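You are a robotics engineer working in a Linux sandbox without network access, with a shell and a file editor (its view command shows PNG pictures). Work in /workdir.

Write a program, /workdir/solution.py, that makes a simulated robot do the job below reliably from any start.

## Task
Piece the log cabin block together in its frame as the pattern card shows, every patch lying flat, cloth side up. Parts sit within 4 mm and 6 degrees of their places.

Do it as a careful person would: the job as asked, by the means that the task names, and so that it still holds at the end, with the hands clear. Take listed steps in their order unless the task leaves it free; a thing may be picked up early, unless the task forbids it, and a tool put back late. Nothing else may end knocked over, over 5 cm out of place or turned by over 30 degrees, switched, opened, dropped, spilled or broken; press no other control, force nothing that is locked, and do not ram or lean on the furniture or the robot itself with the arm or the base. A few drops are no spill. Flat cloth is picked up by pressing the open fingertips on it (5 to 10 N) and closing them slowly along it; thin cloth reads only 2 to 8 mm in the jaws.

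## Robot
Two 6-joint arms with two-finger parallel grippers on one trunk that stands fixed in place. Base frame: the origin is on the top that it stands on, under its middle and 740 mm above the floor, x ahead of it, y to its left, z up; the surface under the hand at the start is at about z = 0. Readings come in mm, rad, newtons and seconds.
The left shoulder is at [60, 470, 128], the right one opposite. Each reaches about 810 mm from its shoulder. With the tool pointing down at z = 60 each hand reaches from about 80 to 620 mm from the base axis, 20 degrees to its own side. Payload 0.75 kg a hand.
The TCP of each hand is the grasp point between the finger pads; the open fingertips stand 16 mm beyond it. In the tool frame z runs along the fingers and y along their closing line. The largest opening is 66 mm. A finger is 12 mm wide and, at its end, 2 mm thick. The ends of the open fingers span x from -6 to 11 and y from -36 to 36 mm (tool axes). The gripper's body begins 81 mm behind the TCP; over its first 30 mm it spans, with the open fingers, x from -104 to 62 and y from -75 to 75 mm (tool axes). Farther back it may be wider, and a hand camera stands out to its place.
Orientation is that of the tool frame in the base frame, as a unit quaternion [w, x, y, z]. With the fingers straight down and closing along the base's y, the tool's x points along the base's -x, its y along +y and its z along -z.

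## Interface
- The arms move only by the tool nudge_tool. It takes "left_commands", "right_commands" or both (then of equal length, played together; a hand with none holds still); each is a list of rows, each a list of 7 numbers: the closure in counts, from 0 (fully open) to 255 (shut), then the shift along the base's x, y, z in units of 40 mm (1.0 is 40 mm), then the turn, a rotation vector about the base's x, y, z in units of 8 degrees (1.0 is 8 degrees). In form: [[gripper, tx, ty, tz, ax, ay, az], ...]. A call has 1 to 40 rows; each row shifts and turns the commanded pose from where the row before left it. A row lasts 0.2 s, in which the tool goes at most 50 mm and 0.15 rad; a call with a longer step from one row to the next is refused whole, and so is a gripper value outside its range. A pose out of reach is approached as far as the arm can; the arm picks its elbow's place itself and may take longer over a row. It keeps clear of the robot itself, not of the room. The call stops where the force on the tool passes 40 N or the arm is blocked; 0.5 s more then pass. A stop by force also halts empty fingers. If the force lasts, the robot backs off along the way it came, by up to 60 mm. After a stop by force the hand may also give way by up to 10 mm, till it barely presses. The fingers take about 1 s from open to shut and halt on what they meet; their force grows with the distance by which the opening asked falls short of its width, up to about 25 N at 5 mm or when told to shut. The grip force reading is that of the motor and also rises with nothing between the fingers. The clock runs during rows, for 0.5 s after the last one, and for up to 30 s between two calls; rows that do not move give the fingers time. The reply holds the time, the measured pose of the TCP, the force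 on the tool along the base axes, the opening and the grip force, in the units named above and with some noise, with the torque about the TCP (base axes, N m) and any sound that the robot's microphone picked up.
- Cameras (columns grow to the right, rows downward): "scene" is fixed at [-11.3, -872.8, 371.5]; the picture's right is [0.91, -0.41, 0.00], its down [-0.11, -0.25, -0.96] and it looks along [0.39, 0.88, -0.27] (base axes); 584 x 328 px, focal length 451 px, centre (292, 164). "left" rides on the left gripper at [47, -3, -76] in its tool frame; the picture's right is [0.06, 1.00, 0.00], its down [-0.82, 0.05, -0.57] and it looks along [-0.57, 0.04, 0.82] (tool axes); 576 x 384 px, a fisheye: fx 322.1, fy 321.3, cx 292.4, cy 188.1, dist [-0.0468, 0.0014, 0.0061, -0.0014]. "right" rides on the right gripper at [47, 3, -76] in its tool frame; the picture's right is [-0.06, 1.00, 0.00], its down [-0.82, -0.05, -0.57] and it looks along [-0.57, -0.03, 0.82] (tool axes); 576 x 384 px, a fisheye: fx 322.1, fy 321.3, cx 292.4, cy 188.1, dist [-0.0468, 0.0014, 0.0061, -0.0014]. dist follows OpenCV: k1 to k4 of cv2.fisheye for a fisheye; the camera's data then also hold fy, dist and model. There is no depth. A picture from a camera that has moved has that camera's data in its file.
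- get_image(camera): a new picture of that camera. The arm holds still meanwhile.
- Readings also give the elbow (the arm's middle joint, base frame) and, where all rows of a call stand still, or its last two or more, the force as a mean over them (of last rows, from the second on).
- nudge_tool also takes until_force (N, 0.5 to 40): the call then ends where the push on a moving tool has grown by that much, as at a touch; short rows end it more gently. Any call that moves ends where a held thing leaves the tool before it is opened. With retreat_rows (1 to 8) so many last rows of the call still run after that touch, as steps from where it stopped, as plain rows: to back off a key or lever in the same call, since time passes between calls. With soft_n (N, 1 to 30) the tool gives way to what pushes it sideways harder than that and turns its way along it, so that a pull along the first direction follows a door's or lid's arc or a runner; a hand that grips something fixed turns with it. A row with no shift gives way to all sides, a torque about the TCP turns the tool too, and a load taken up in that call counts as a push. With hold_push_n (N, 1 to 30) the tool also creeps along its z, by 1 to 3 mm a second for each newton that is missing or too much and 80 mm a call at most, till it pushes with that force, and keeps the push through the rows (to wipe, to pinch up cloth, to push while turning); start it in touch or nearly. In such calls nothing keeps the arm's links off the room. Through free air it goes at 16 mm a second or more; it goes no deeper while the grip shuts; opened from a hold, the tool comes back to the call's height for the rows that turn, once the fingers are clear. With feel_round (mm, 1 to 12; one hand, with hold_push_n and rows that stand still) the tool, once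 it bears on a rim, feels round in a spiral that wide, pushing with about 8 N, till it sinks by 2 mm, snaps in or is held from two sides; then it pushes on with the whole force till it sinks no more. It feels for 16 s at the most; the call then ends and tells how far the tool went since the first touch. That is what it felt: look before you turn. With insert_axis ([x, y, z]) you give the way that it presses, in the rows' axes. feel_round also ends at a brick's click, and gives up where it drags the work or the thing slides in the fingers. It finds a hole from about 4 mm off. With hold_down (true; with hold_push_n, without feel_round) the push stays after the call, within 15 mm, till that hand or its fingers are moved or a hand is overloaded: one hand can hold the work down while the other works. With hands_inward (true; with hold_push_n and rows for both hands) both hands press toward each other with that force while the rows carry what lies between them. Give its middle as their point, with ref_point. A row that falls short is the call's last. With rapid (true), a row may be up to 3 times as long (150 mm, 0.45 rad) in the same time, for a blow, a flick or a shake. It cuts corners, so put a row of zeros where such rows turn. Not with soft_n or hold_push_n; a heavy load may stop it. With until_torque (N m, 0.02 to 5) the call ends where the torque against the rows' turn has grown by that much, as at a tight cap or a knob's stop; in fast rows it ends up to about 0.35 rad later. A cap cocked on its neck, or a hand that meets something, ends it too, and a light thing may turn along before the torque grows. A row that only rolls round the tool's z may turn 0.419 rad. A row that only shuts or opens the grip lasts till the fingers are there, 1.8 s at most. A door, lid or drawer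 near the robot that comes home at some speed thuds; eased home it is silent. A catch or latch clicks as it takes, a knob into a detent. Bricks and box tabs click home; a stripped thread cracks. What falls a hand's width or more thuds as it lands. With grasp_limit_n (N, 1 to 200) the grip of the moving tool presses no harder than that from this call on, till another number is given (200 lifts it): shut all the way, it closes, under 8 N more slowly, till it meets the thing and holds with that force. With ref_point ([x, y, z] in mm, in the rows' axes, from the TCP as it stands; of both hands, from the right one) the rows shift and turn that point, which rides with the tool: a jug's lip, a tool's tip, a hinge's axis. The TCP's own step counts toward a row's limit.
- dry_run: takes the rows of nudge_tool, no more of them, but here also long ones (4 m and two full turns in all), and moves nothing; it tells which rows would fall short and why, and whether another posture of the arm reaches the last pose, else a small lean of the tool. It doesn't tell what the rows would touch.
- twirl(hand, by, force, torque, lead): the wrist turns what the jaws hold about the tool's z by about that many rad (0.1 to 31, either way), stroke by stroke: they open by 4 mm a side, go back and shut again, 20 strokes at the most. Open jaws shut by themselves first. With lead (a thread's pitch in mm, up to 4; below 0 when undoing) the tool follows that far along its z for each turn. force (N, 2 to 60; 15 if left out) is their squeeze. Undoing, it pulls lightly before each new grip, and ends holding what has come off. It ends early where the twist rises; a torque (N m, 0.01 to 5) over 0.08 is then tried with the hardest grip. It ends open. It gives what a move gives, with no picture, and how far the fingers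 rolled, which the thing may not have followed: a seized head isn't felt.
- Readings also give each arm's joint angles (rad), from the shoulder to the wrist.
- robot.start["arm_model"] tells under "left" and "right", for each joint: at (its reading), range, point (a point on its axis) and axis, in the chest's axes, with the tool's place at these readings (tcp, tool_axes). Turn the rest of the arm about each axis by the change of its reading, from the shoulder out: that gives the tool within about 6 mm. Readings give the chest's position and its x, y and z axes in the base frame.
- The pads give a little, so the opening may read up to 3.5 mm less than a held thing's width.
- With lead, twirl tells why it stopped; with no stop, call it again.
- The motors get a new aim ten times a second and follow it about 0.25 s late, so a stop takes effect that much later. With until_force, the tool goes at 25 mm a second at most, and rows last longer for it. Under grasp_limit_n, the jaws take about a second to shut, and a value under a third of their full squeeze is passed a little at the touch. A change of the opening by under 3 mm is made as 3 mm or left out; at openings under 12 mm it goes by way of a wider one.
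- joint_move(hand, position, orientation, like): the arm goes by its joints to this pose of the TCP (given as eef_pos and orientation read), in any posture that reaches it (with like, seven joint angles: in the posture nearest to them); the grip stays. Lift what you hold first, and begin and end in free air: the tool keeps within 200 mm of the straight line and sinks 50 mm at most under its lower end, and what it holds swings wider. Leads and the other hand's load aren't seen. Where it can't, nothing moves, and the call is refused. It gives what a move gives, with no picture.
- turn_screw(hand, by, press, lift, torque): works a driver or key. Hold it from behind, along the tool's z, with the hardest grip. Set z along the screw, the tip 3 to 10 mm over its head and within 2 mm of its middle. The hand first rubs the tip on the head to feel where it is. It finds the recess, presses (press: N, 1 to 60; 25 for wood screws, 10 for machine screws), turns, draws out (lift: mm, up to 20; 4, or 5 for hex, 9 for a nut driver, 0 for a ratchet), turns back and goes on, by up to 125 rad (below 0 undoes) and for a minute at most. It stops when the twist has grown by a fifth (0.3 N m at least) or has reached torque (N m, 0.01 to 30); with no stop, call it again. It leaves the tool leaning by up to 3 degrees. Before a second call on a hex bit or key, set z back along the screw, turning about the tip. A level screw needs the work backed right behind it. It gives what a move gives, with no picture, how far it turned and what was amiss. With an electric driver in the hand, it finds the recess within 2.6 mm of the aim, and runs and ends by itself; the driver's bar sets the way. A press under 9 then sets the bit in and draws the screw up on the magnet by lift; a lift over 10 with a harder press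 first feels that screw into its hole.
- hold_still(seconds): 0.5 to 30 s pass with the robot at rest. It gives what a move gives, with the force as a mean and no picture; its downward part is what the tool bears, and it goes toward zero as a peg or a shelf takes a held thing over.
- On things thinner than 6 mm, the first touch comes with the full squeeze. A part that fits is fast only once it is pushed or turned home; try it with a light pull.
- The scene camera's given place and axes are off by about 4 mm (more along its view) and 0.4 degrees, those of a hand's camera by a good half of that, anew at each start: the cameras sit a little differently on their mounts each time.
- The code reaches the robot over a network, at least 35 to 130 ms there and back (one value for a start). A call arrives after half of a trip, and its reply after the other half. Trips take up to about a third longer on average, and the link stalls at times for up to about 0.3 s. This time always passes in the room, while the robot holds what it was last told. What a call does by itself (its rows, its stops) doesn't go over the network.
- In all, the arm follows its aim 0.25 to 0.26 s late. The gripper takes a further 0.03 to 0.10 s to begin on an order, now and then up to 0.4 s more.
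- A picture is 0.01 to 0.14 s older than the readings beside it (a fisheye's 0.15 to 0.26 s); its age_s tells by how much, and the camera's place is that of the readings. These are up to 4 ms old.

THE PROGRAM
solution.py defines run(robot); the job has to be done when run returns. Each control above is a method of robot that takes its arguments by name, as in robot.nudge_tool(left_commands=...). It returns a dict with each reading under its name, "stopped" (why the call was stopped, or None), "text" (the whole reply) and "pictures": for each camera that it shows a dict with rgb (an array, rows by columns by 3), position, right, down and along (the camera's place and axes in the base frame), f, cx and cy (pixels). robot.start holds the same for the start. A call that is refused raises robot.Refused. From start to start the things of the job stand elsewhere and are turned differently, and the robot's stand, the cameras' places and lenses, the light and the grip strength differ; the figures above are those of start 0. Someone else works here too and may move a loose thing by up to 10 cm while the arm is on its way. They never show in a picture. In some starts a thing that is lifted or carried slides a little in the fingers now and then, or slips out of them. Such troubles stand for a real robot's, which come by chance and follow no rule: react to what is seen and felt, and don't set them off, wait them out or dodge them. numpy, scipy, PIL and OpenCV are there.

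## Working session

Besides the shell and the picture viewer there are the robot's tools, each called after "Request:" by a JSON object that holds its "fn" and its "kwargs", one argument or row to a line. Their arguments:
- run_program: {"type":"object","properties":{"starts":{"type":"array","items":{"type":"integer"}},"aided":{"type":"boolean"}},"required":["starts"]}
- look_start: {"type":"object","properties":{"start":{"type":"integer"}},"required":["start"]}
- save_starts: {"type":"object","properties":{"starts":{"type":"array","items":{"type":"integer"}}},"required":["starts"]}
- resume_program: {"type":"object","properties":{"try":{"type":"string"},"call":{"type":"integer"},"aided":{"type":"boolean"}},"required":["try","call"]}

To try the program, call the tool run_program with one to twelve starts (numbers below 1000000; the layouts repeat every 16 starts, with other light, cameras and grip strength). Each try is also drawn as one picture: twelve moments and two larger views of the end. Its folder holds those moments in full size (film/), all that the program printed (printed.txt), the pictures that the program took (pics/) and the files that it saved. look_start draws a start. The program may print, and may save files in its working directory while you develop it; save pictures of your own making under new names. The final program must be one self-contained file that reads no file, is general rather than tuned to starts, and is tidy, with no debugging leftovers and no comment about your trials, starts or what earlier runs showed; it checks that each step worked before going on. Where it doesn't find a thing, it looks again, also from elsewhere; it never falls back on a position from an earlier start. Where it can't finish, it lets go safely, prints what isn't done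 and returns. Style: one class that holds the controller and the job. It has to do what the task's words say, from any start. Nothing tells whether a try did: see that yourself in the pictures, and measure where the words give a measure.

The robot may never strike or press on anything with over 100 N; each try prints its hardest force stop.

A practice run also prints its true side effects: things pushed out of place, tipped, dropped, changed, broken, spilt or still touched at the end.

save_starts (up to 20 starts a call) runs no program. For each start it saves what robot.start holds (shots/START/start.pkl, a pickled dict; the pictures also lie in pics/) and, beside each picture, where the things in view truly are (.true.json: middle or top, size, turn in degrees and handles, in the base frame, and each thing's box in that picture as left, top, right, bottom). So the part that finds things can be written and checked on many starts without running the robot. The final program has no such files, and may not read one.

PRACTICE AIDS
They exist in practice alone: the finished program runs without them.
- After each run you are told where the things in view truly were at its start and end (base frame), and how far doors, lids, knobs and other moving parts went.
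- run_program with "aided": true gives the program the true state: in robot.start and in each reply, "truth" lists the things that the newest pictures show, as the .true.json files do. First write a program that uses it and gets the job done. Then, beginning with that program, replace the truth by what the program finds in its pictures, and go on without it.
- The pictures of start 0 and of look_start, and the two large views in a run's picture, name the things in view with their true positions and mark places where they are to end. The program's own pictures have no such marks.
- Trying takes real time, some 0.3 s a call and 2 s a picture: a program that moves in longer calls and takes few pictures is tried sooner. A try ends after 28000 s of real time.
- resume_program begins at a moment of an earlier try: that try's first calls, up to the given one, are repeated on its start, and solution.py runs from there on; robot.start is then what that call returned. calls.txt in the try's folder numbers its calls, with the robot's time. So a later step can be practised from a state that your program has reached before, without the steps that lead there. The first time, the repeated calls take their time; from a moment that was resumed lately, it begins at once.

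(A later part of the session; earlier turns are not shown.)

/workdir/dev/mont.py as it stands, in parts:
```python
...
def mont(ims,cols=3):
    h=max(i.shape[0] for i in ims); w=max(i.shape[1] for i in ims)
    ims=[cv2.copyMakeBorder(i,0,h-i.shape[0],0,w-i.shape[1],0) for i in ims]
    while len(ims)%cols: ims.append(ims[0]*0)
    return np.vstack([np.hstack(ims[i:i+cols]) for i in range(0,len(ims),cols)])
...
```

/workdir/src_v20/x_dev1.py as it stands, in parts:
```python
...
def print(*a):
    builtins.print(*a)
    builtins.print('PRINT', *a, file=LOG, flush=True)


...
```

View /tmp/m.png

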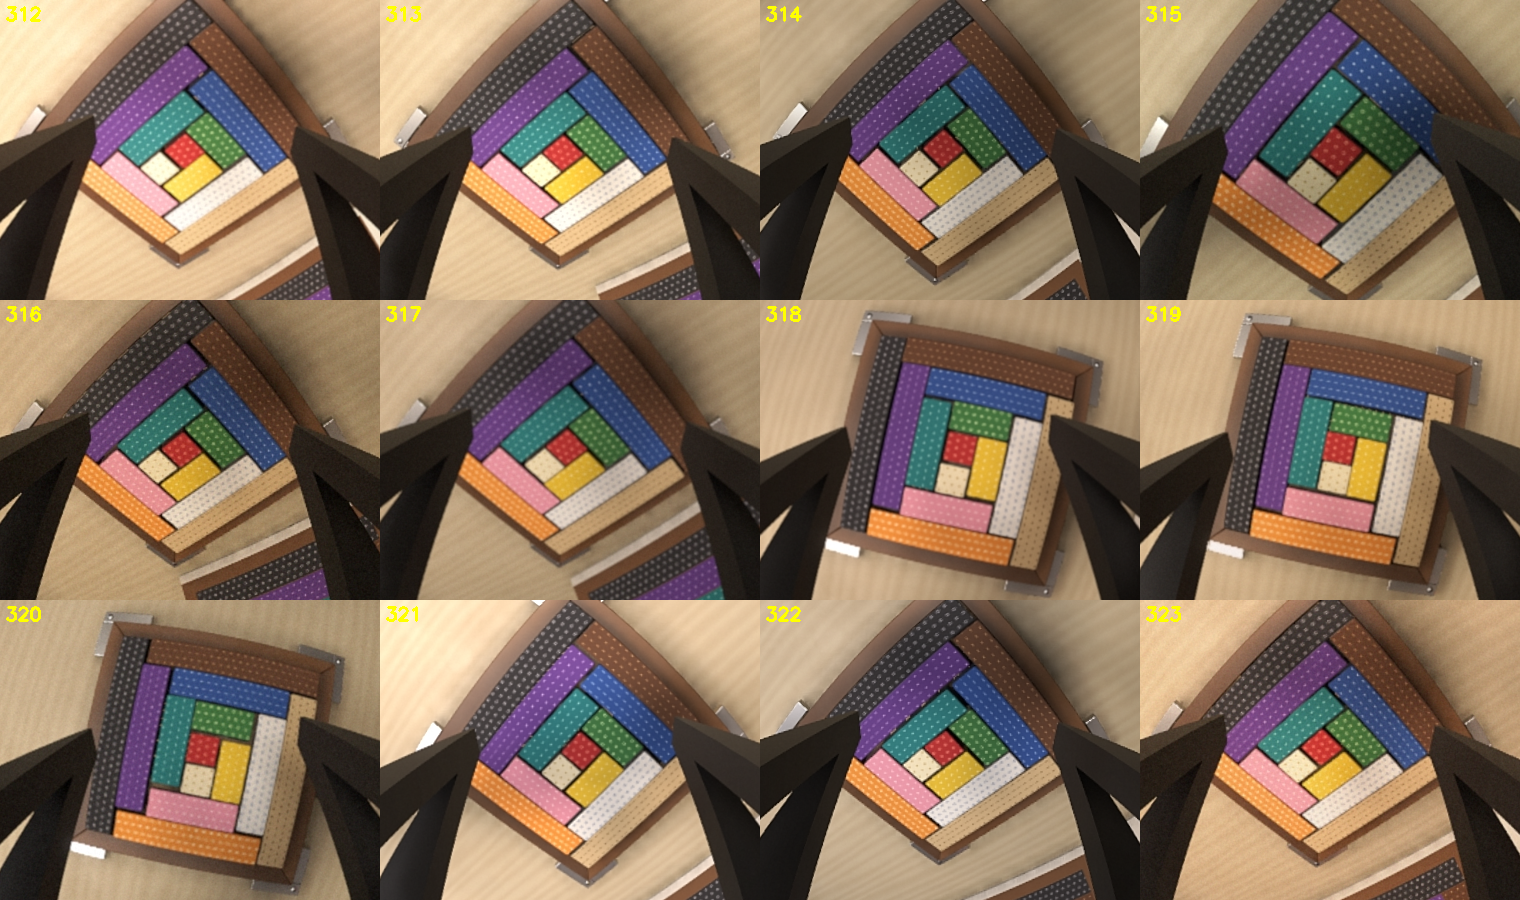

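Request:
{"fn": "run_program", "kwargs": {
  "starts": [324,325,326,327,328,329,330,331,332,333,334,335],
  "aided": false
}}

```text
start 324: the program ran to its end; ended at 881 s after 509 calls; force stops 0; side effects: none; picture: runs/058_start324/film.png
truly, at the start (base frame, mm): red patch square middle [269.0, 434.0, 9.0], turned 37.0 degrees; cream patch square middle [467.0, -151.0, 9.0], turned -58.0 degrees; yellow patch strip middle [549.0, 300.0, 9.0], turned -172.0 degrees; green patch strip middle [520.0, -265.0, 9.0], turned -102.0 degrees; teal patch strip middle [369.0, -218.0, 9.0], turned 9.0 degrees; pink patch strip middle [412.0, 345.0, 9.0], turned 80.0 degrees; white patch strip middle [248.0, -190.0, 9.0], turned -19.0 degrees; blue patch strip middle [316.0, 311.0, 9.0], turned 113.0 degrees; purple patch strip middle [437.0, 494.0, 9.0], turned 63.0 degrees; orange patch strip middle [209.0, -348.0, 9.0], turned 122.0 degrees; beige patch strip middle [206.0, 302.0, 9.0], turned 64.0 degrees; brown patch strip middle [182.0, -34.0, 9.0], turned 72.0 degrees; black patch strip middle [417.0, 201.0, 9.0], turned 9.0 degrees; block frame middle [360.0, 5.0, 9.0], turned -90.0 degrees; pattern card middle [657.0, 14.0, 133.0], turned -90.0 degrees
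truly, at the end (base frame, mm): red patch square middle [360.0, 4.0, 17.0], turned -87.0 degrees; cream patch square middle [362.0, -26.0, 17.0], turned 0.0 degrees; yellow patch strip middle [390.0, -10.0, 17.0], turned 90.0 degrees; green patch strip middle [375.0, 34.0, 17.0], turned 0.0 degrees; teal patch strip middle [332.0, 6.0, 17.0], turned 90.0 degrees; pink patch strip middle [361.0, -54.0, 17.0], turned 0.0 degrees; white patch strip middle [419.0, -10.0, 17.0], turned -90.0 degrees; blue patch strip middle [374.0, 62.0, 17.0], turned -180.0 degrees; purple patch strip middle [303.0, 4.0, 17.0], turned -90.0 degrees; orange patch strip middle [361.0, -81.0, 17.0], turned 0.0 degrees; beige patch strip middle [446.0, -8.0, 17.0], turned -90.0 degrees; brown patch strip middle [373.0, 90.0, 17.0], turned -180.0 degrees; black patch strip middle [276.0, 4.0, 17.0], turned -90.0 degrees
the black patch is not where it was
the green patch slipped out of the fingers
The block is pieced together.

start 325: the program ran to its end; ended at 843 s after 490 calls; force stops 0; side effects: none; picture: runs/058_start325/film.png
truly, at the start (base frame, mm): red patch square middle [246.0, 269.0, 9.0], turned 34.0 degrees; cream patch square middle [128.0, -193.0, 9.0], turned -164.0 degrees; yellow patch strip middle [336.0, 396.0, 9.0], turned -52.0 degrees; green patch strip middle [466.0, -210.0, 9.0], turned -137.0 degrees; teal patch strip middle [476.0, -35.0, 9.0], turned 83.0 degrees; pink patch strip middle [463.0, 169.0, 9.0], turned 81.0 degrees; white patch strip middle [312.0, -157.0, 9.0], turned -13.0 degrees; blue patch strip middle [349.0, 256.0, 9.0], turned -155.0 degrees; purple patch strip middle [471.0, 450.0, 9.0], turned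 14.0 degrees; orange patch strip middle [210.0, -325.0, 9.0], turned -139.0 degrees; beige patch strip middle [117.0, 284.0, 9.0], turned 171.0 degrees; brown patch strip middle [339.0, -367.0, 9.0], turned 95.0 degrees; black patch strip middle [228.0, 171.0, 9.0], turned 1.0 degrees; block frame middle [310.0, 5.0, 9.0], turned -90.0 degrees; pattern card middle [641.0, 29.0, 133.0], turned -95.0 degrees
truly, at the end (base frame, mm): red patch square middle [311.0, 6.0, 17.0], turned 2.0 degrees; cream patch square middle [310.0, -23.0, 17.0], turned -180.0 degrees; yellow patch strip middle [340.0, -9.0, 17.0], turned -89.0 degrees; green patch strip middle [325.0, 35.0, 17.0], turned -180.0 degrees; teal patch strip middle [281.0, 6.0, 17.0], turned -90.0 degrees; pink patch strip middle [311.0, -52.0, 17.0], turned 0.0 degrees; white patch strip middle [369.0, -7.0, 17.0], turned 90.0 degrees; blue patch strip middle [325.0, 64.0, 17.0], turned -180.0 degrees; purple patch strip middle [253.0, 5.0, 17.0], turned -90.0 degrees; orange patch strip middle [311.0, -79.0, 17.0], turned -180.0 degrees; beige patch strip middle [396.0, -8.0, 17.0], turned -90.0 degrees; brown patch strip middle [325.0, 91.0, 17.0], turned -180.0 degrees; black patch strip middle [226.0, 5.0, 17.0], turned -90.0 degrees
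the orange patch slipped out of the fingers
The block is pieced together.

start 326: the program ran to its end; ended at 808 s after 450 calls; force stops 0; side effects: none; picture: runs/058_start326/film.png
truly, at the start (base frame, mm): red patch square middle [203.0, 210.0, 9.0], turned 79.0 degrees; cream patch square middle [223.0, -501.0, 9.0], turned 148.0 degrees; yellow patch strip middle [551.0, 283.0, 9.0], turned -79.0 degrees; green patch strip middle [558.0, -345.0, 9.0], turned -168.0 degrees; teal patch strip middle [384.0, -400.0, 9.0], turned 124.0 degrees; pink patch strip middle [318.0, 358.0, 9.0], turned 62.0 degrees; white patch strip middle [237.0, -381.0, 9.0], turned 172.0 degrees; blue patch strip middle [151.0, 296.0, 9.0], turned 130.0 degrees; purple patch strip middle [455.0, 371.0, 9.0], turned 17.0 degrees; orange patch strip middle [309.0, -260.0, 9.0], turned -3.0 degrees; beige patch strip middle [354.0, 196.0, 9.0], turned -177.0 degrees; brown patch strip middle [407.0, -311.0, 9.0], turned 2.0 degrees; black patch strip middle [231.0, 93.0, 9.0], turned -23.0 degrees; block frame middle [360.0, -95.0, 9.0], turned -90.0 degrees; pattern card middle [637.0, -49.0, 133.0], turned -102.0 degrees
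truly, at the end (base frame, mm): red patch square middle [360.0, -95.0, 17.0], turned -90.0 degrees; cream patch square middle [361.0, -123.0, 17.0], turned -90.0 degrees; yellow patch strip middle [390.0, -107.0, 17.0], turned -90.0 degrees; green patch strip middle [374.0, -65.0, 17.0], turned 180.0 degrees; teal patch strip middle [331.0, -94.0, 17.0], turned -90.0 degrees; pink patch strip middle [359.0, -151.0, 17.0], turned 180.0 degrees; white patch strip middle [419.0, -109.0, 17.0], turned -90.0 degrees; blue patch strip middle [375.0, -36.0, 17.0], turned 0.0 degrees; purple patch strip middle [303.0, -94.0, 17.0], turned 90.0 degrees; orange patch strip middle [360.0, -179.0, 17.0], turned 0.0 degrees; beige patch strip middle [446.0, -108.0, 17.0], turned 90.0 degrees; brown patch strip middle [373.0, -9.0, 17.0], turned -180.0 degrees; black patch strip middle [275.0, -95.0, 17.0], turned 90.0 degrees
The block is pieced together.

start 327: the program ran to its end; ended at 767 s after 454 calls; force stops 0; side effects: none; picture: runs/058_start327/film.png
truly, at the start (base frame, mm): red patch square middle [494.0, 160.0, 9.0], turned 143.0 degrees; cream patch square middle [464.0, -189.0, 9.0], turned 92.0 degrees; yellow patch strip middle [310.0, 458.0, 9.0], turned 78.0 degrees; green patch strip middle [515.0, -395.0, 9.0], turned -1.0 degrees; teal patch strip middle [401.0, -273.0, 9.0], turned 163.0 degrees; pink patch strip middle [287.0, 365.0, 9.0], turned -20.0 degrees; white patch strip middle [253.0, -185.0, 9.0], turned -20.0 degrees; blue patch strip middle [602.0, 263.0, 9.0], turned 6.0 degrees; purple patch strip middle [444.0, 368.0, 9.0], turned -106.0 degrees; orange patch strip middle [381.0, -387.0, 9.0],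 turned -48.0 degrees; beige patch strip middle [297.0, 305.0, 9.0], turned 2.0 degrees; brown patch strip middle [190.0, -307.0, 9.0], turned -162.0 degrees; black patch strip middle [309.0, 216.0, 9.0], turned -25.0 degrees; block frame middle [360.0, 5.0, 9.0], turned -90.0 degrees; pattern card middle [670.0, -47.0, 133.0], turned -98.0 degrees
truly, at the end (base frame, mm): red patch square middle [361.0, 5.0, 17.0], turned 0.0 degrees; cream patch square middle [361.0, -22.0, 17.0], turned 179.0 degrees; yellow patch strip middle [389.0, -10.0, 17.0], turned 90.0 degrees; green patch strip middle [375.0, 35.0, 17.0], turned -180.0 degrees; teal patch strip middle [332.0, 4.0, 17.0], turned -91.0 degrees; pink patch strip middle [360.0, -53.0, 17.0], turned -180.0 degrees; white patch strip middle [419.0, -9.0, 17.0], turned -90.0 degrees; blue patch strip middle [374.0, 63.0, 17.0], turned -180.0 degrees; purple patch strip middle [303.0, 4.0, 17.0], turned -90.0 degrees; orange patch strip middle [360.0, -81.0, 17.0], turned 0.0 degrees; beige patch strip middle [446.0, -8.0, 17.0], turned 90.0 degrees; brown patch strip middle [373.0, 90.0, 17.0], turned 0.0 degrees; black patch strip middle [275.0, 4.0, 17.0], turned -90.0 degrees
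The block is pieced together.

start 328: the program ran to its end; ended at 905 s after 514 calls; force stops 0; side effects: none; picture: runs/058_start328/film.png
truly, at the start (base frame, mm): red patch square middle [429.0, 341.0, 9.0], turned 21.0 degrees; cream patch square middle [461.0, -146.0, 9.0], turned 59.0 degrees; yellow patch strip middle [403.0, 493.0, 9.0], turned 2.0 degrees; green patch strip middle [437.0, -363.0, 9.0], turned -139.0 degrees; teal patch strip middle [517.0, -146.0, 9.0], turned -89.0 degrees; pink patch strip middle [334.0, 406.0, 9.0], turned 131.0 degrees; white patch strip middle [339.0, -301.0, 9.0], turned -1.0 degrees; blue patch strip middle [190.0, 232.0, 9.0], turned -92.0 degrees; purple patch strip middle [550.0, 401.0, 9.0], turned 57.0 degrees; orange patch strip middle [365.0, -224.0, 9.0], turned -166.0 degrees; beige patch strip middle [357.0, 271.0, 9.0], turned 0.0 degrees; brown patch strip middle [137.0, -301.0, 9.0], turned 159.0 degrees; black patch strip middle [343.0, 199.0, 9.0], turned 10.0 degrees; block frame middle [360.0, 5.0, 9.0], turned -90.0 degrees; pattern card middle [666.0, 47.0, 133.0], turned -85.0 degrees
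truly, at the end (base frame, mm): red patch square middle [363.0, 5.0, 17.0], turned 90.0 degrees; cream patch square middle [363.0, -25.0, 17.0], turned 90.0 degrees; yellow patch strip middle [390.0, -8.0, 17.0], turned 90.0 degrees; green patch strip middle [376.0, 33.0, 17.0], turned 1.0 degrees; teal patch strip middle [332.0, 7.0, 17.0], turned -89.0 degrees; pink patch strip middle [362.0, -53.0, 17.0], turned 0.0 degrees; white patch strip middle [419.0, -9.0, 17.0], turned -90.0 degrees; blue patch strip middle [375.0, 63.0, 17.0], turned 0.0 degrees; purple patch strip middle [303.0, 4.0, 17.0], turned -90.0 degrees; orange patch strip middle [361.0, -81.0, 17.0], turned 180.0 degrees; beige patch strip middle [446.0, -9.0, 17.0], turned 90.0 degrees; brown patch strip middle [373.0, 90.0, 17.0], turned 0.0 degrees; black patch strip middle [276.0, 5.0, 17.0], turned -90.0 degrees
the blue patch is not where it was
The block is pieced together.

start 329: the program ran to its end; ended at 813 s after 479 calls; force stops 0; side effects: none; picture: runs/058_start329/film.png
truly, at the start (base frame, mm): red patch square middle [322.0, 357.0, 9.0], turned 72.0 degrees; cream patch square middle [589.0, -236.0, 9.0], turned 124.0 degrees; yellow patch strip middle [495.0, 223.0, 9.0], turned -15.0 degrees; green patch strip middle [92.0, -128.0, 9.0], turned 165.0 degrees; teal patch strip middle [111.0, -281.0, 9.0], turned -112.0 degrees; pink patch strip middle [460.0, 455.0, 9.0], turned -172.0 degrees; white patch strip middle [168.0, -112.0, 9.0], turned -82.0 degrees; blue patch strip middle [286.0, 237.0, 9.0], turned 8.0 degrees; purple patch strip middle [211.0, 363.0, 9.0], turned 4.0 degrees; orange patch strip middle [441.0, -392.0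, 9.0], turned -44.0 degrees; beige patch strip middle [395.0, 298.0, 9.0], turned -3.0 degrees; brown patch strip middle [416.0, -174.0, 9.0], turned 160.0 degrees; black patch strip middle [386.0, 159.0, 9.0], turned -2.0 degrees; block frame middle [360.0, 5.0, 9.0], turned -90.0 degrees; pattern card middle [671.0, 86.0, 133.0], turned -95.0 degrees
truly, at the end (base frame, mm): red patch square middle [360.0, 4.0, 17.0], turned -90.0 degrees; cream patch square middle [361.0, -24.0, 17.0], turned 178.0 degrees; yellow patch strip middle [390.0, -10.0, 17.0], turned -89.0 degrees; green patch strip middle [374.0, 34.0, 17.0], turned 0.0 degrees; teal patch strip middle [332.0, 3.0, 17.0], turned -90.0 degrees; pink patch strip middle [360.0, -53.0, 17.0], turned 0.0 degrees; white patch strip middle [418.0, -10.0, 17.0], turned 90.0 degrees; blue patch strip middle [373.0, 63.0, 17.0], turned 0.0 degrees; purple patch strip middle [303.0, 4.0, 17.0], turned -90.0 degrees; orange patch strip middle [361.0, -80.0, 17.0], turned 0.0 degrees; beige patch strip middle [446.0, -7.0, 17.0], turned 90.0 degrees; brown patch strip middle [373.0, 90.0, 17.0], turned 0.0 degrees; black patch strip middle [275.0, 5.0, 17.0], turned -90.0 degrees
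The block is pieced together.

start 330: the program ran to its end; ended at 713 s after 428 calls; force stops 0; side effects: none; picture: runs/058_start330/film.png
truly, at the start (base frame, mm): red patch square middle [136.0, 260.0, 9.0], turned -38.0 degrees; cream patch square middle [396.0, -290.0, 9.0], turned 103.0 degrees; yellow patch strip middle [248.0, 275.0, 9.0], turned 155.0 degrees; green patch strip middle [325.0, -409.0, 9.0], turned -14.0 degrees; teal patch strip middle [462.0, -322.0, 9.0], turned 81.0 degrees; pink patch strip middle [334.0, 494.0, 9.0], turned -166.0 degrees; white patch strip middle [330.0, -190.0, 9.0], turned -4.0 degrees; blue patch strip middle [412.0, 202.0, 9.0], turned 46.0 degrees; purple patch strip middle [217.0, 400.0, 9.0], turned -40.0 degrees; orange patch strip middle [230.0, -306.0, 9.0], turned 0.0 degrees; beige patch strip middle [383.0, 328.0, 9.0], turned 175.0 degrees; brown patch strip middle [253.0, -245.0, 9.0], turned 0.0 degrees; black patch strip middle [199.0, 188.0, 9.0], turned 177.0 degrees; block frame middle [310.0, 5.0, 9.0], turned -90.0 degrees; pattern card middle [621.0, -24.0, 133.0], turned -85.0 degrees
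truly, at the end (base frame, mm): red patch square middle [311.0, 5.0, 17.0], turned -90.0 degrees; cream patch square middle [312.0, -25.0, 17.0], turned -177.0 degrees; yellow patch strip middle [340.0, -9.0, 17.0], turned 90.0 degrees; green patch strip middle [325.0, 34.0, 17.0], turned -180.0 degrees; teal patch strip middle [282.0, 3.0, 17.0], turned 90.0 degrees; pink patch strip middle [311.0, -54.0, 17.0], turned 0.0 degrees; white patch strip middle [368.0, -11.0, 17.0], turned 90.0 degrees; blue patch strip middle [325.0, 62.0, 17.0], turned 0.0 degrees; purple patch strip middle [253.0, 4.0, 17.0], turned -90.0 degrees; orange patch strip middle [310.0, -81.0, 17.0], turned 0.0 degrees; beige patch strip middle [396.0, -10.0, 17.0], turned -90.0 degrees; brown patch strip middle [325.0, 89.0, 17.0], turned 180.0 degrees; black patch strip middle [226.0, 4.0, 17.0], turned 90.0 degrees
The block is pieced together.

start 331: the program ran to its end; ended at 901 s after 498 calls; force stops 0; side effects: none; picture: runs/058_start331/film.png
truly, at the start (base frame, mm): red patch square middle [438.0, 290.0, 9.0], turned -129.0 degrees; cream patch square middle [208.0, -292.0, 9.0], turned 173.0 degrees; yellow patch strip middle [486.0, 203.0, 9.0], turned 82.0 degrees; green patch strip middle [313.0, -413.0, 9.0], turned -22.0 degrees; teal patch strip middle [412.0, -224.0, 9.0], turned 27.0 degrees; pink patch strip middle [516.0, 356.0, 9.0], turned -18.0 degrees; white patch strip middle [264.0, -244.0, 9.0], turned 5.0 degrees; blue patch strip middle [155.0, 291.0, 9.0], turned -173.0 degrees; purple patch strip middle [224.0, 436.0, 9.0], turned 43.0 degrees; orange patch strip middle [512.0, -409.0, 9.0], turned -102.0 degrees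; beige patch strip middle [199.0, 206.0, 9.0], turned 170.0 degrees; brown patch strip middle [435.0, -356.0, 9.0], turned -98.0 degrees; black patch strip middle [359.0, 137.0, 9.0], turned 4.0 degrees; block frame middle [360.0, -45.0, 9.0], turned -90.0 degrees; pattern card middle [655.0, 58.0, 133.0], turned -88.0 degrees
truly, at the end (base frame, mm): red patch square middle [359.0, -45.0, 17.0], turned 0.0 degrees; cream patch square middle [359.0, -75.0, 17.0], turned -180.0 degrees; yellow patch strip middle [389.0, -58.0, 17.0], turned -90.0 degrees; green patch strip middle [374.0, -16.0, 17.0], turned -180.0 degrees; teal patch strip middle [330.0, -44.0, 17.0], turned 90.0 degrees; pink patch strip middle [360.0, -103.0, 17.0], turned -180.0 degrees; white patch strip middle [418.0, -59.0, 17.0], turned 90.0 degrees; blue patch strip middle [374.0, 12.0, 17.0], turned 0.0 degrees; purple patch strip middle [302.0, -45.0, 17.0], turned 90.0 degrees; orange patch strip middle [359.0, -130.0, 17.0], turned -180.0 degrees; beige patch strip middle [445.0, -57.0, 17.0], turned 90.0 degrees; brown patch strip middle [372.0, 40.0, 17.0], turned 0.0 degrees; black patch strip middle [275.0, -46.0, 17.0], turned -90.0 degrees
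the orange patch is not where it was
The block is pieced together.

start 332: the program ran to its end; ended at 816 s after 446 calls; force stops 0; side effects: none; picture: runs/058_start332/film.png
truly, at the start (base frame, mm): red patch square middle [431.0, 232.0, 9.0], turned -166.0 degrees; cream patch square middle [413.0, -336.0, 9.0], turned 140.0 degrees; yellow patch strip middle [242.0, 431.0, 9.0], turned 153.0 degrees; green patch strip middle [291.0, -296.0, 9.0], turned -147.0 degrees; teal patch strip middle [487.0, -238.0, 9.0], turned 26.0 degrees; pink patch strip middle [198.0, 270.0, 9.0], turned -114.0 degrees; white patch strip middle [210.0, -342.0, 9.0], turned -72.0 degrees; blue patch strip middle [348.0, 324.0, 9.0], turned -84.0 degrees; purple patch strip middle [391.0, 430.0, 9.0], turned -13.0 degrees; orange patch strip middle [341.0, -165.0, 9.0], turned -166.0 degrees; beige patch strip middle [614.0, 402.0, 9.0], turned -60.0 degrees; brown patch strip middle [282.0, -236.0, 9.0], turned -3.0 degrees; black patch strip middle [328.0, 162.0, 9.0], turned -6.0 degrees; block frame middle [360.0, 5.0, 9.0], turned -90.0 degrees; pattern card middle [634.0, 59.0, 133.0], turned -97.0 degrees
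truly, at the end (base frame, mm): red patch square middle [360.0, 5.0, 17.0], turned 90.0 degrees; cream patch square middle [360.0, -25.0, 17.0], turned 180.0 degrees; yellow patch strip middle [389.0, -9.0, 17.0], turned -89.0 degrees; green patch strip middle [374.0, 34.0, 17.0], turned 0.0 degrees; teal patch strip middle [330.0, 6.0, 17.0], turned 89.0 degrees; pink patch strip middle [359.0, -53.0, 17.0], turned -180.0 degrees; white patch strip middle [418.0, -9.0, 17.0], turned 90.0 degrees; blue patch strip middle [374.0, 62.0, 17.0], turned 0.0 degrees; purple patch strip middle [303.0, 5.0, 17.0], turned -90.0 degrees; orange patch strip middle [361.0, -80.0, 17.0], turned -180.0 degrees; beige patch strip middle [446.0, -7.0, 17.0], turned -90.0 degrees; brown patch strip middle [373.0, 90.0, 17.0], turned -180.0 degrees; black patch strip middle [275.0, 5.0, 17.0], turned -90.0 degrees
The block is pieced together.

start 333: the program ran to its end; ended at 1244 s after 636 calls; force stops 0; side effects: none; picture: runs/058_start333/film.png
truly, at the start (base frame, mm): red patch square middle [494.0, 415.0, 9.0], turned 77.0 degrees; cream patch square middle [478.0, -344.0, 9.0], turned -155.0 degrees; green patch strip middle [589.0, -212.0, 9.0], turned -90.0 degrees; teal patch strip middle [484.0, -221.0, 9.0], turned 16.0 degrees; pink patch strip middle [339.0, 426.0, 9.0], turned -17.0 degrees; white patch strip middle [426.0, -144.0, 9.0], turned 177.0 degrees; blue patch strip middle [225.0, 471.0, 9.0], turned -106.0 degrees; purple patch strip middle [436.0, 292.0, 9.0], turned 44.0 degrees; orange patch strip middle [284.0, -323.0, 9.0], turned -29.0 degrees; beige patch strip middle [262.0, 309.0, 9.0], turned -145.0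 degrees; brown patch strip middle [155.0, -150.0, 9.0], turned 177.0 degrees; black patch strip middle [240.0, 172.0, 9.0], turned 172.0 degrees; block frame middle [360.0, 5.0, 9.0], turned -90.0 degrees; pattern card middle [612.0, 80.0, 133.0], turned -89.0 degrees
truly, at the end (base frame, mm): red patch square middle [361.0, 7.0, 17.0], turned -90.0 degrees; cream patch square middle [360.0, -24.0, 17.0], turned -88.0 degrees; yellow patch strip middle [390.0, -8.0, 17.0], turned -90.0 degrees; green patch strip middle [374.0, 36.0, 17.0], turned 179.0 degrees; teal patch strip middle [330.0, 6.0, 17.0], turned 90.0 degrees; pink patch strip middle [361.0, -52.0, 17.0], turned -179.0 degrees; white patch strip middle [418.0, -7.0, 17.0], turned 90.0 degrees; blue patch strip middle [374.0, 64.0, 17.0], turned -180.0 degrees; purple patch strip middle [302.0, 4.0, 17.0], turned -90.0 degrees; orange patch strip middle [360.0, -80.0, 17.0], turned 0.0 degrees; beige patch strip middle [446.0, -8.0, 17.0], turned -90.0 degrees; brown patch strip middle [372.0, 91.0, 17.0], turned 0.0 degrees; black patch strip middle [275.0, 5.0, 17.0], turned -90.0 degrees
the black patch slipped out of the fingers
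the brown patch slipped out of the fingers
the orange patch slipped out of the fingers
the yellow patch is not where it should be
The block is pieced together.

start 334: the program ran to its end; ended at 686 s after 413 calls; force stops 0; side effects: none; picture: runs/058_start334/film.png
truly, at the start (base frame, mm): red patch square middle [319.0, 252.0, 9.0], turned 90.0 degrees; cream patch square middle [414.0, -275.0, 9.0], turned -62.0 degrees; yellow patch strip middle [405.0, 419.0, 9.0], turned -98.0 degrees; green patch strip middle [418.0, -195.0, 9.0], turned 60.0 degrees; teal patch strip middle [247.0, -408.0, 9.0], turned -165.0 degrees; pink patch strip middle [465.0, 179.0, 9.0], turned -156.0 degrees; white patch strip middle [189.0, 22.0, 9.0], turned -70.0 degrees; blue patch strip middle [277.0, 451.0, 9.0], turned -155.0 degrees; purple patch strip middle [481.0, 317.0, 9.0], turned -173.0 degrees; orange patch strip middle [518.0, -411.0, 9.0], turned 177.0 degrees; beige patch strip middle [196.0, 293.0, 9.0], turned -45.0 degrees; brown patch strip middle [146.0, -148.0, 9.0], turned -30.0 degrees; black patch strip middle [229.0, 173.0, 9.0], turned -2.0 degrees; block frame middle [360.0, 5.0, 9.0], turned -90.0 degrees; pattern card middle [663.0, 18.0, 133.0], turned -89.0 degrees
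truly, at the end (base frame, mm): red patch square middle [362.0, 5.0, 17.0], turned -90.0 degrees; cream patch square middle [362.0, -25.0, 17.0], turned 0.0 degrees; yellow patch strip middle [389.0, -10.0, 17.0], turned -91.0 degrees; green patch strip middle [373.0, 34.0, 17.0], turned -180.0 degrees; teal patch strip middle [332.0, 5.0, 17.0], turned -89.0 degrees; pink patch strip middle [361.0, -53.0, 17.0], turned -180.0 degrees; white patch strip middle [419.0, -10.0, 17.0], turned 90.0 degrees; blue patch strip middle [375.0, 63.0, 17.0], turned -180.0 degrees; purple patch strip middle [303.0, 4.0, 17.0], turned 90.0 degrees; orange patch strip middle [359.0, -81.0, 17.0], turned -180.0 degrees; beige patch strip middle [446.0, -9.0, 17.0], turned 90.0 degrees; brown patch strip middle [372.0, 90.0, 17.0], turned 0.0 degrees; black patch strip middle [275.0, 5.0, 17.0], turned -90.0 degrees
The block is pieced together.

start 335: the program ran to its end; ended at 827 s after 470 calls; force stops 0; side effects: none; picture: runs/058_start335/film.png
truly, at the start (base frame, mm): red patch square middle [447.0, 376.0, 9.0], turned -75.0 degrees; cream patch square middle [534.0, -354.0, 9.0], turned -141.0 degrees; yellow patch strip middle [534.0, 251.0, 9.0], turned -63.0 degrees; green patch strip middle [475.0, -355.0, 9.0], turned 65.0 degrees; teal patch strip middle [209.0, -366.0, 9.0], turned -86.0 degrees; pink patch strip middle [544.0, 373.0, 9.0], turned 165.0 degrees; white patch strip middle [243.0, -162.0, 9.0], turned -17.0 degrees; blue patch strip middle [158.0, 30.0, 9.0], turned -78.0 degrees; purple patch strip middle [190.0, 420.0, 9.0], turned 76.0 degrees; orange patch strip middle [380.0, -339.0, 9.0], turned 82.0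 degrees; beige patch strip middle [325.0, 284.0, 9.0], turned 26.0 degrees; brown patch strip middle [314.0, -227.0, 9.0], turned -2.0 degrees; black patch strip middle [261.0, 187.0, 9.0], turned -175.0 degrees; block frame middle [360.0, 5.0, 9.0], turned -90.0 degrees; pattern card middle [686.0, 10.0, 133.0], turned -92.0 degrees
truly, at the end (base frame, mm): red patch square middle [361.0, 5.0, 17.0], turned -90.0 degrees; cream patch square middle [362.0, -24.0, 17.0], turned -90.0 degrees; yellow patch strip middle [389.0, -9.0, 17.0], turned -89.0 degrees; green patch strip middle [374.0, 35.0, 17.0], turned 180.0 degrees; teal patch strip middle [330.0, 4.0, 17.0], turned 90.0 degrees; pink patch strip middle [360.0, -53.0, 17.0], turned 0.0 degrees; white patch strip middle [418.0, -8.0, 17.0], turned -90.0 degrees; blue patch strip middle [374.0, 62.0, 17.0], turned 0.0 degrees; purple patch strip middle [303.0, 3.0, 17.0], turned -90.0 degrees; orange patch strip middle [360.0, -81.0, 17.0], turned 0.0 degrees; beige patch strip middle [446.0, -9.0, 17.0], turned 90.0 degrees; brown patch strip middle [374.0, 90.0, 17.0], turned -180.0 degrees; black patch strip middle [275.0, 3.0, 17.0], turned 90.0 degrees
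the black patch is not where it was
The block is pieced together.
```

```bash
cd /workdir; python3 - <<'P'
import numpy as np,glob,cv2,sys
sys.path.insert(0,'dev'); from mont import mont
SL=dict(red=(0,0),cream=(0,-28),yellow=(28,-14),green=(14,28),teal=(-28,0),pink=(0,-56),white=(56,-14),blue=(14,56),purple=(-56,0),orange=(0,-84),beige=(84,-14),brown=(14,84),black=(-84,0))
R={324:((360,5),"360 4 362 -26 390 -10 375 34 332 6 361 -54 419 -10 374 62 303 4 361 -81 446 -8 373 90 276 4"),
325:((310,5),"311 6 310 -23 340 -9 325 35 281 6 311 -52 369 -7 325 64 253 5 311 -79 396 -8 325 91 226 5"),
326:((360,-95),"360 -95 361 -123 390 -107 374 -65 331 -94 359 -151 419 -109 375 -36 303 -94 360 -179 446 -108 373 -9 275 -95"),
327:((360,5),"361 5 361 -22 389 -10 375 35 332 4 360 -53 419 -9 374 63 303 4 360 -81 446 -8 373 90 275 4"),
328:((360,5),"363 5 363 -25 390 -8 376 33 332 7 362 -53 419 -9 375 63 303 4 361 -81 446 -9 373 90 276 5"),
329:((360,5),"360 4 361 -24 390 -10 374 34 332 3 360 -53 418 -10 373 63 303 4 361 -80 446 -7 373 90 275 5"),
330:((310,5),"311 5 312 -25 340 -9 325 34 282 3 311 -54 368 -11 325 62 253 4 310 -81 396 -10 325 89 226 4"),
331:((360,-45),"359 -45 359 -75 389 -58 374 -16 330 -44 360 -103 418 -59 374 12 302 -45 359 -130 445 -57 372 40 275 -46"),
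332:((360,5),"360 5 360 -25 389 -9 374 34 330 6 359 -53 418 -9 374 62 303 5 361 -80 446 -7 373 90 275 5"),
333:((360,5),"361 7 360 -24 390 -8 374 36 330 6 361 -52 418 -7 374 64 302 4 360 -80 446 -8 372 91 275 5"),
334:((360,5),"362 5 362 -25 389 -10 373 34 332 5 361 -53 419 -10 375 63 303 4 359 -81 446 -9 372 90 275 5"),
335:((360,5),"361 5 362 -24 389 -9 374 35 330 4 360 -53 418 -8 374 62 303 3 360 -81 446 -9 374 90 275 3")}
ims=[]
for k,(f,s) in R.items():
    p=np.array(s.split(),float).reshape(-1,2)-f-np.array(list(SL.values())); d=np.hypot(*p.T)
    print(k,' '.join('%s %.1f'%(list(SL)[i],d[i]) for i in np.argsort(-d)[:3]))
    fs=sorted(glob.glob(f'runs/058_start{k}/pics/*.png'),key=lambda f:int(f.split('/')[-1].split('_')[0]))
    im=cv2.imread(fs[-1])[:300,100:480]; cv2.putText(im,str(k),(5,20),0,0.6,(0,255,255),2); ims.append(im)
cv2.imwrite('/tmp/m.png',mont(ims,4))
P
cmp solution.py final_v20.py && echo same; grep -c slipped runs/05[78]_*/printed.txt | grep -v ':0'; cat runs/05[78]_*/printed.txt | sed -E 's/the [a-z]+ patch//' | sort | uniq -c
```

```text
324 cream 3.6 pink 3.2 white 3.2
325 white 3.6 blue 3.2 green 2.2
326 blue 3.2 white 3.0 yellow 2.8
327 white 3.0 green 2.2 beige 2.2
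328 cream 3.6 red 3.0 white 3.0
329 beige 2.8 yellow 2.2 white 2.2
330 pink 3.2 cream 2.8 white 2.8
331 cream 2.2 teal 2.2 beige 2.2
332 beige 2.8 pink 2.2 teal 2.2
333 green 3.0 blue 3.0 white 2.8
334 white 3.2 cream 2.8 pink 2.2
335 cream 2.2 teal 2.2 white 2.2
same
runs/057_start313/printed.txt:2
runs/057_start316/printed.txt:4
runs/057_start322/printed.txt:1
runs/058_start324/printed.txt:1
runs/058_start325/printed.txt:1
runs/058_start333/printed.txt:3
      4  is not where it should be
      9  is not where it was
     12  slipped out of the fingers
     24 The block is pieced together.
```

View /tmp/m.png

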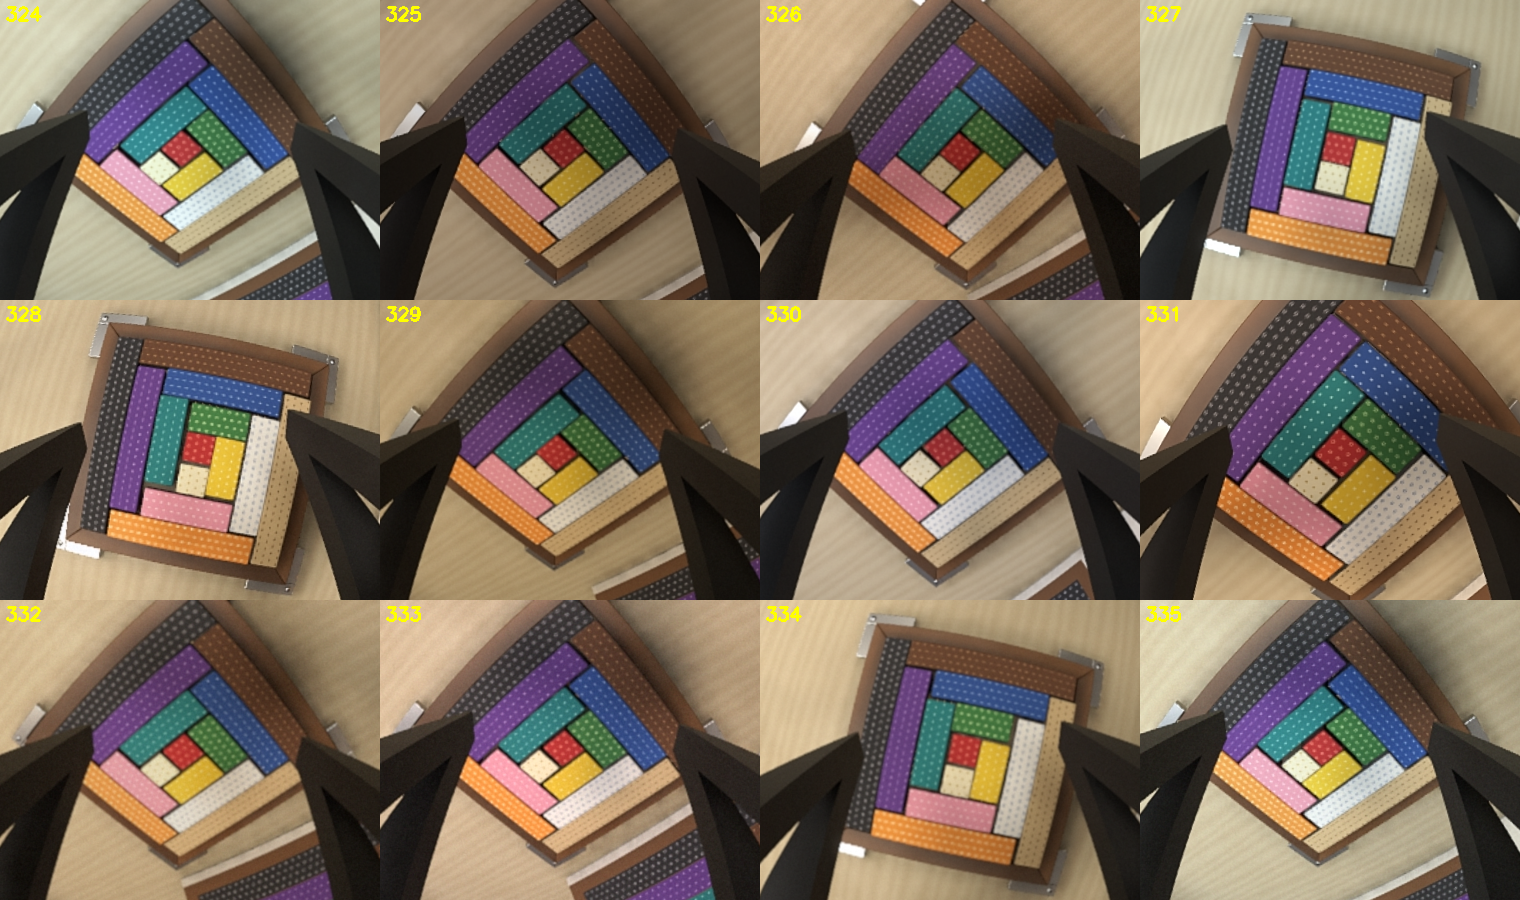

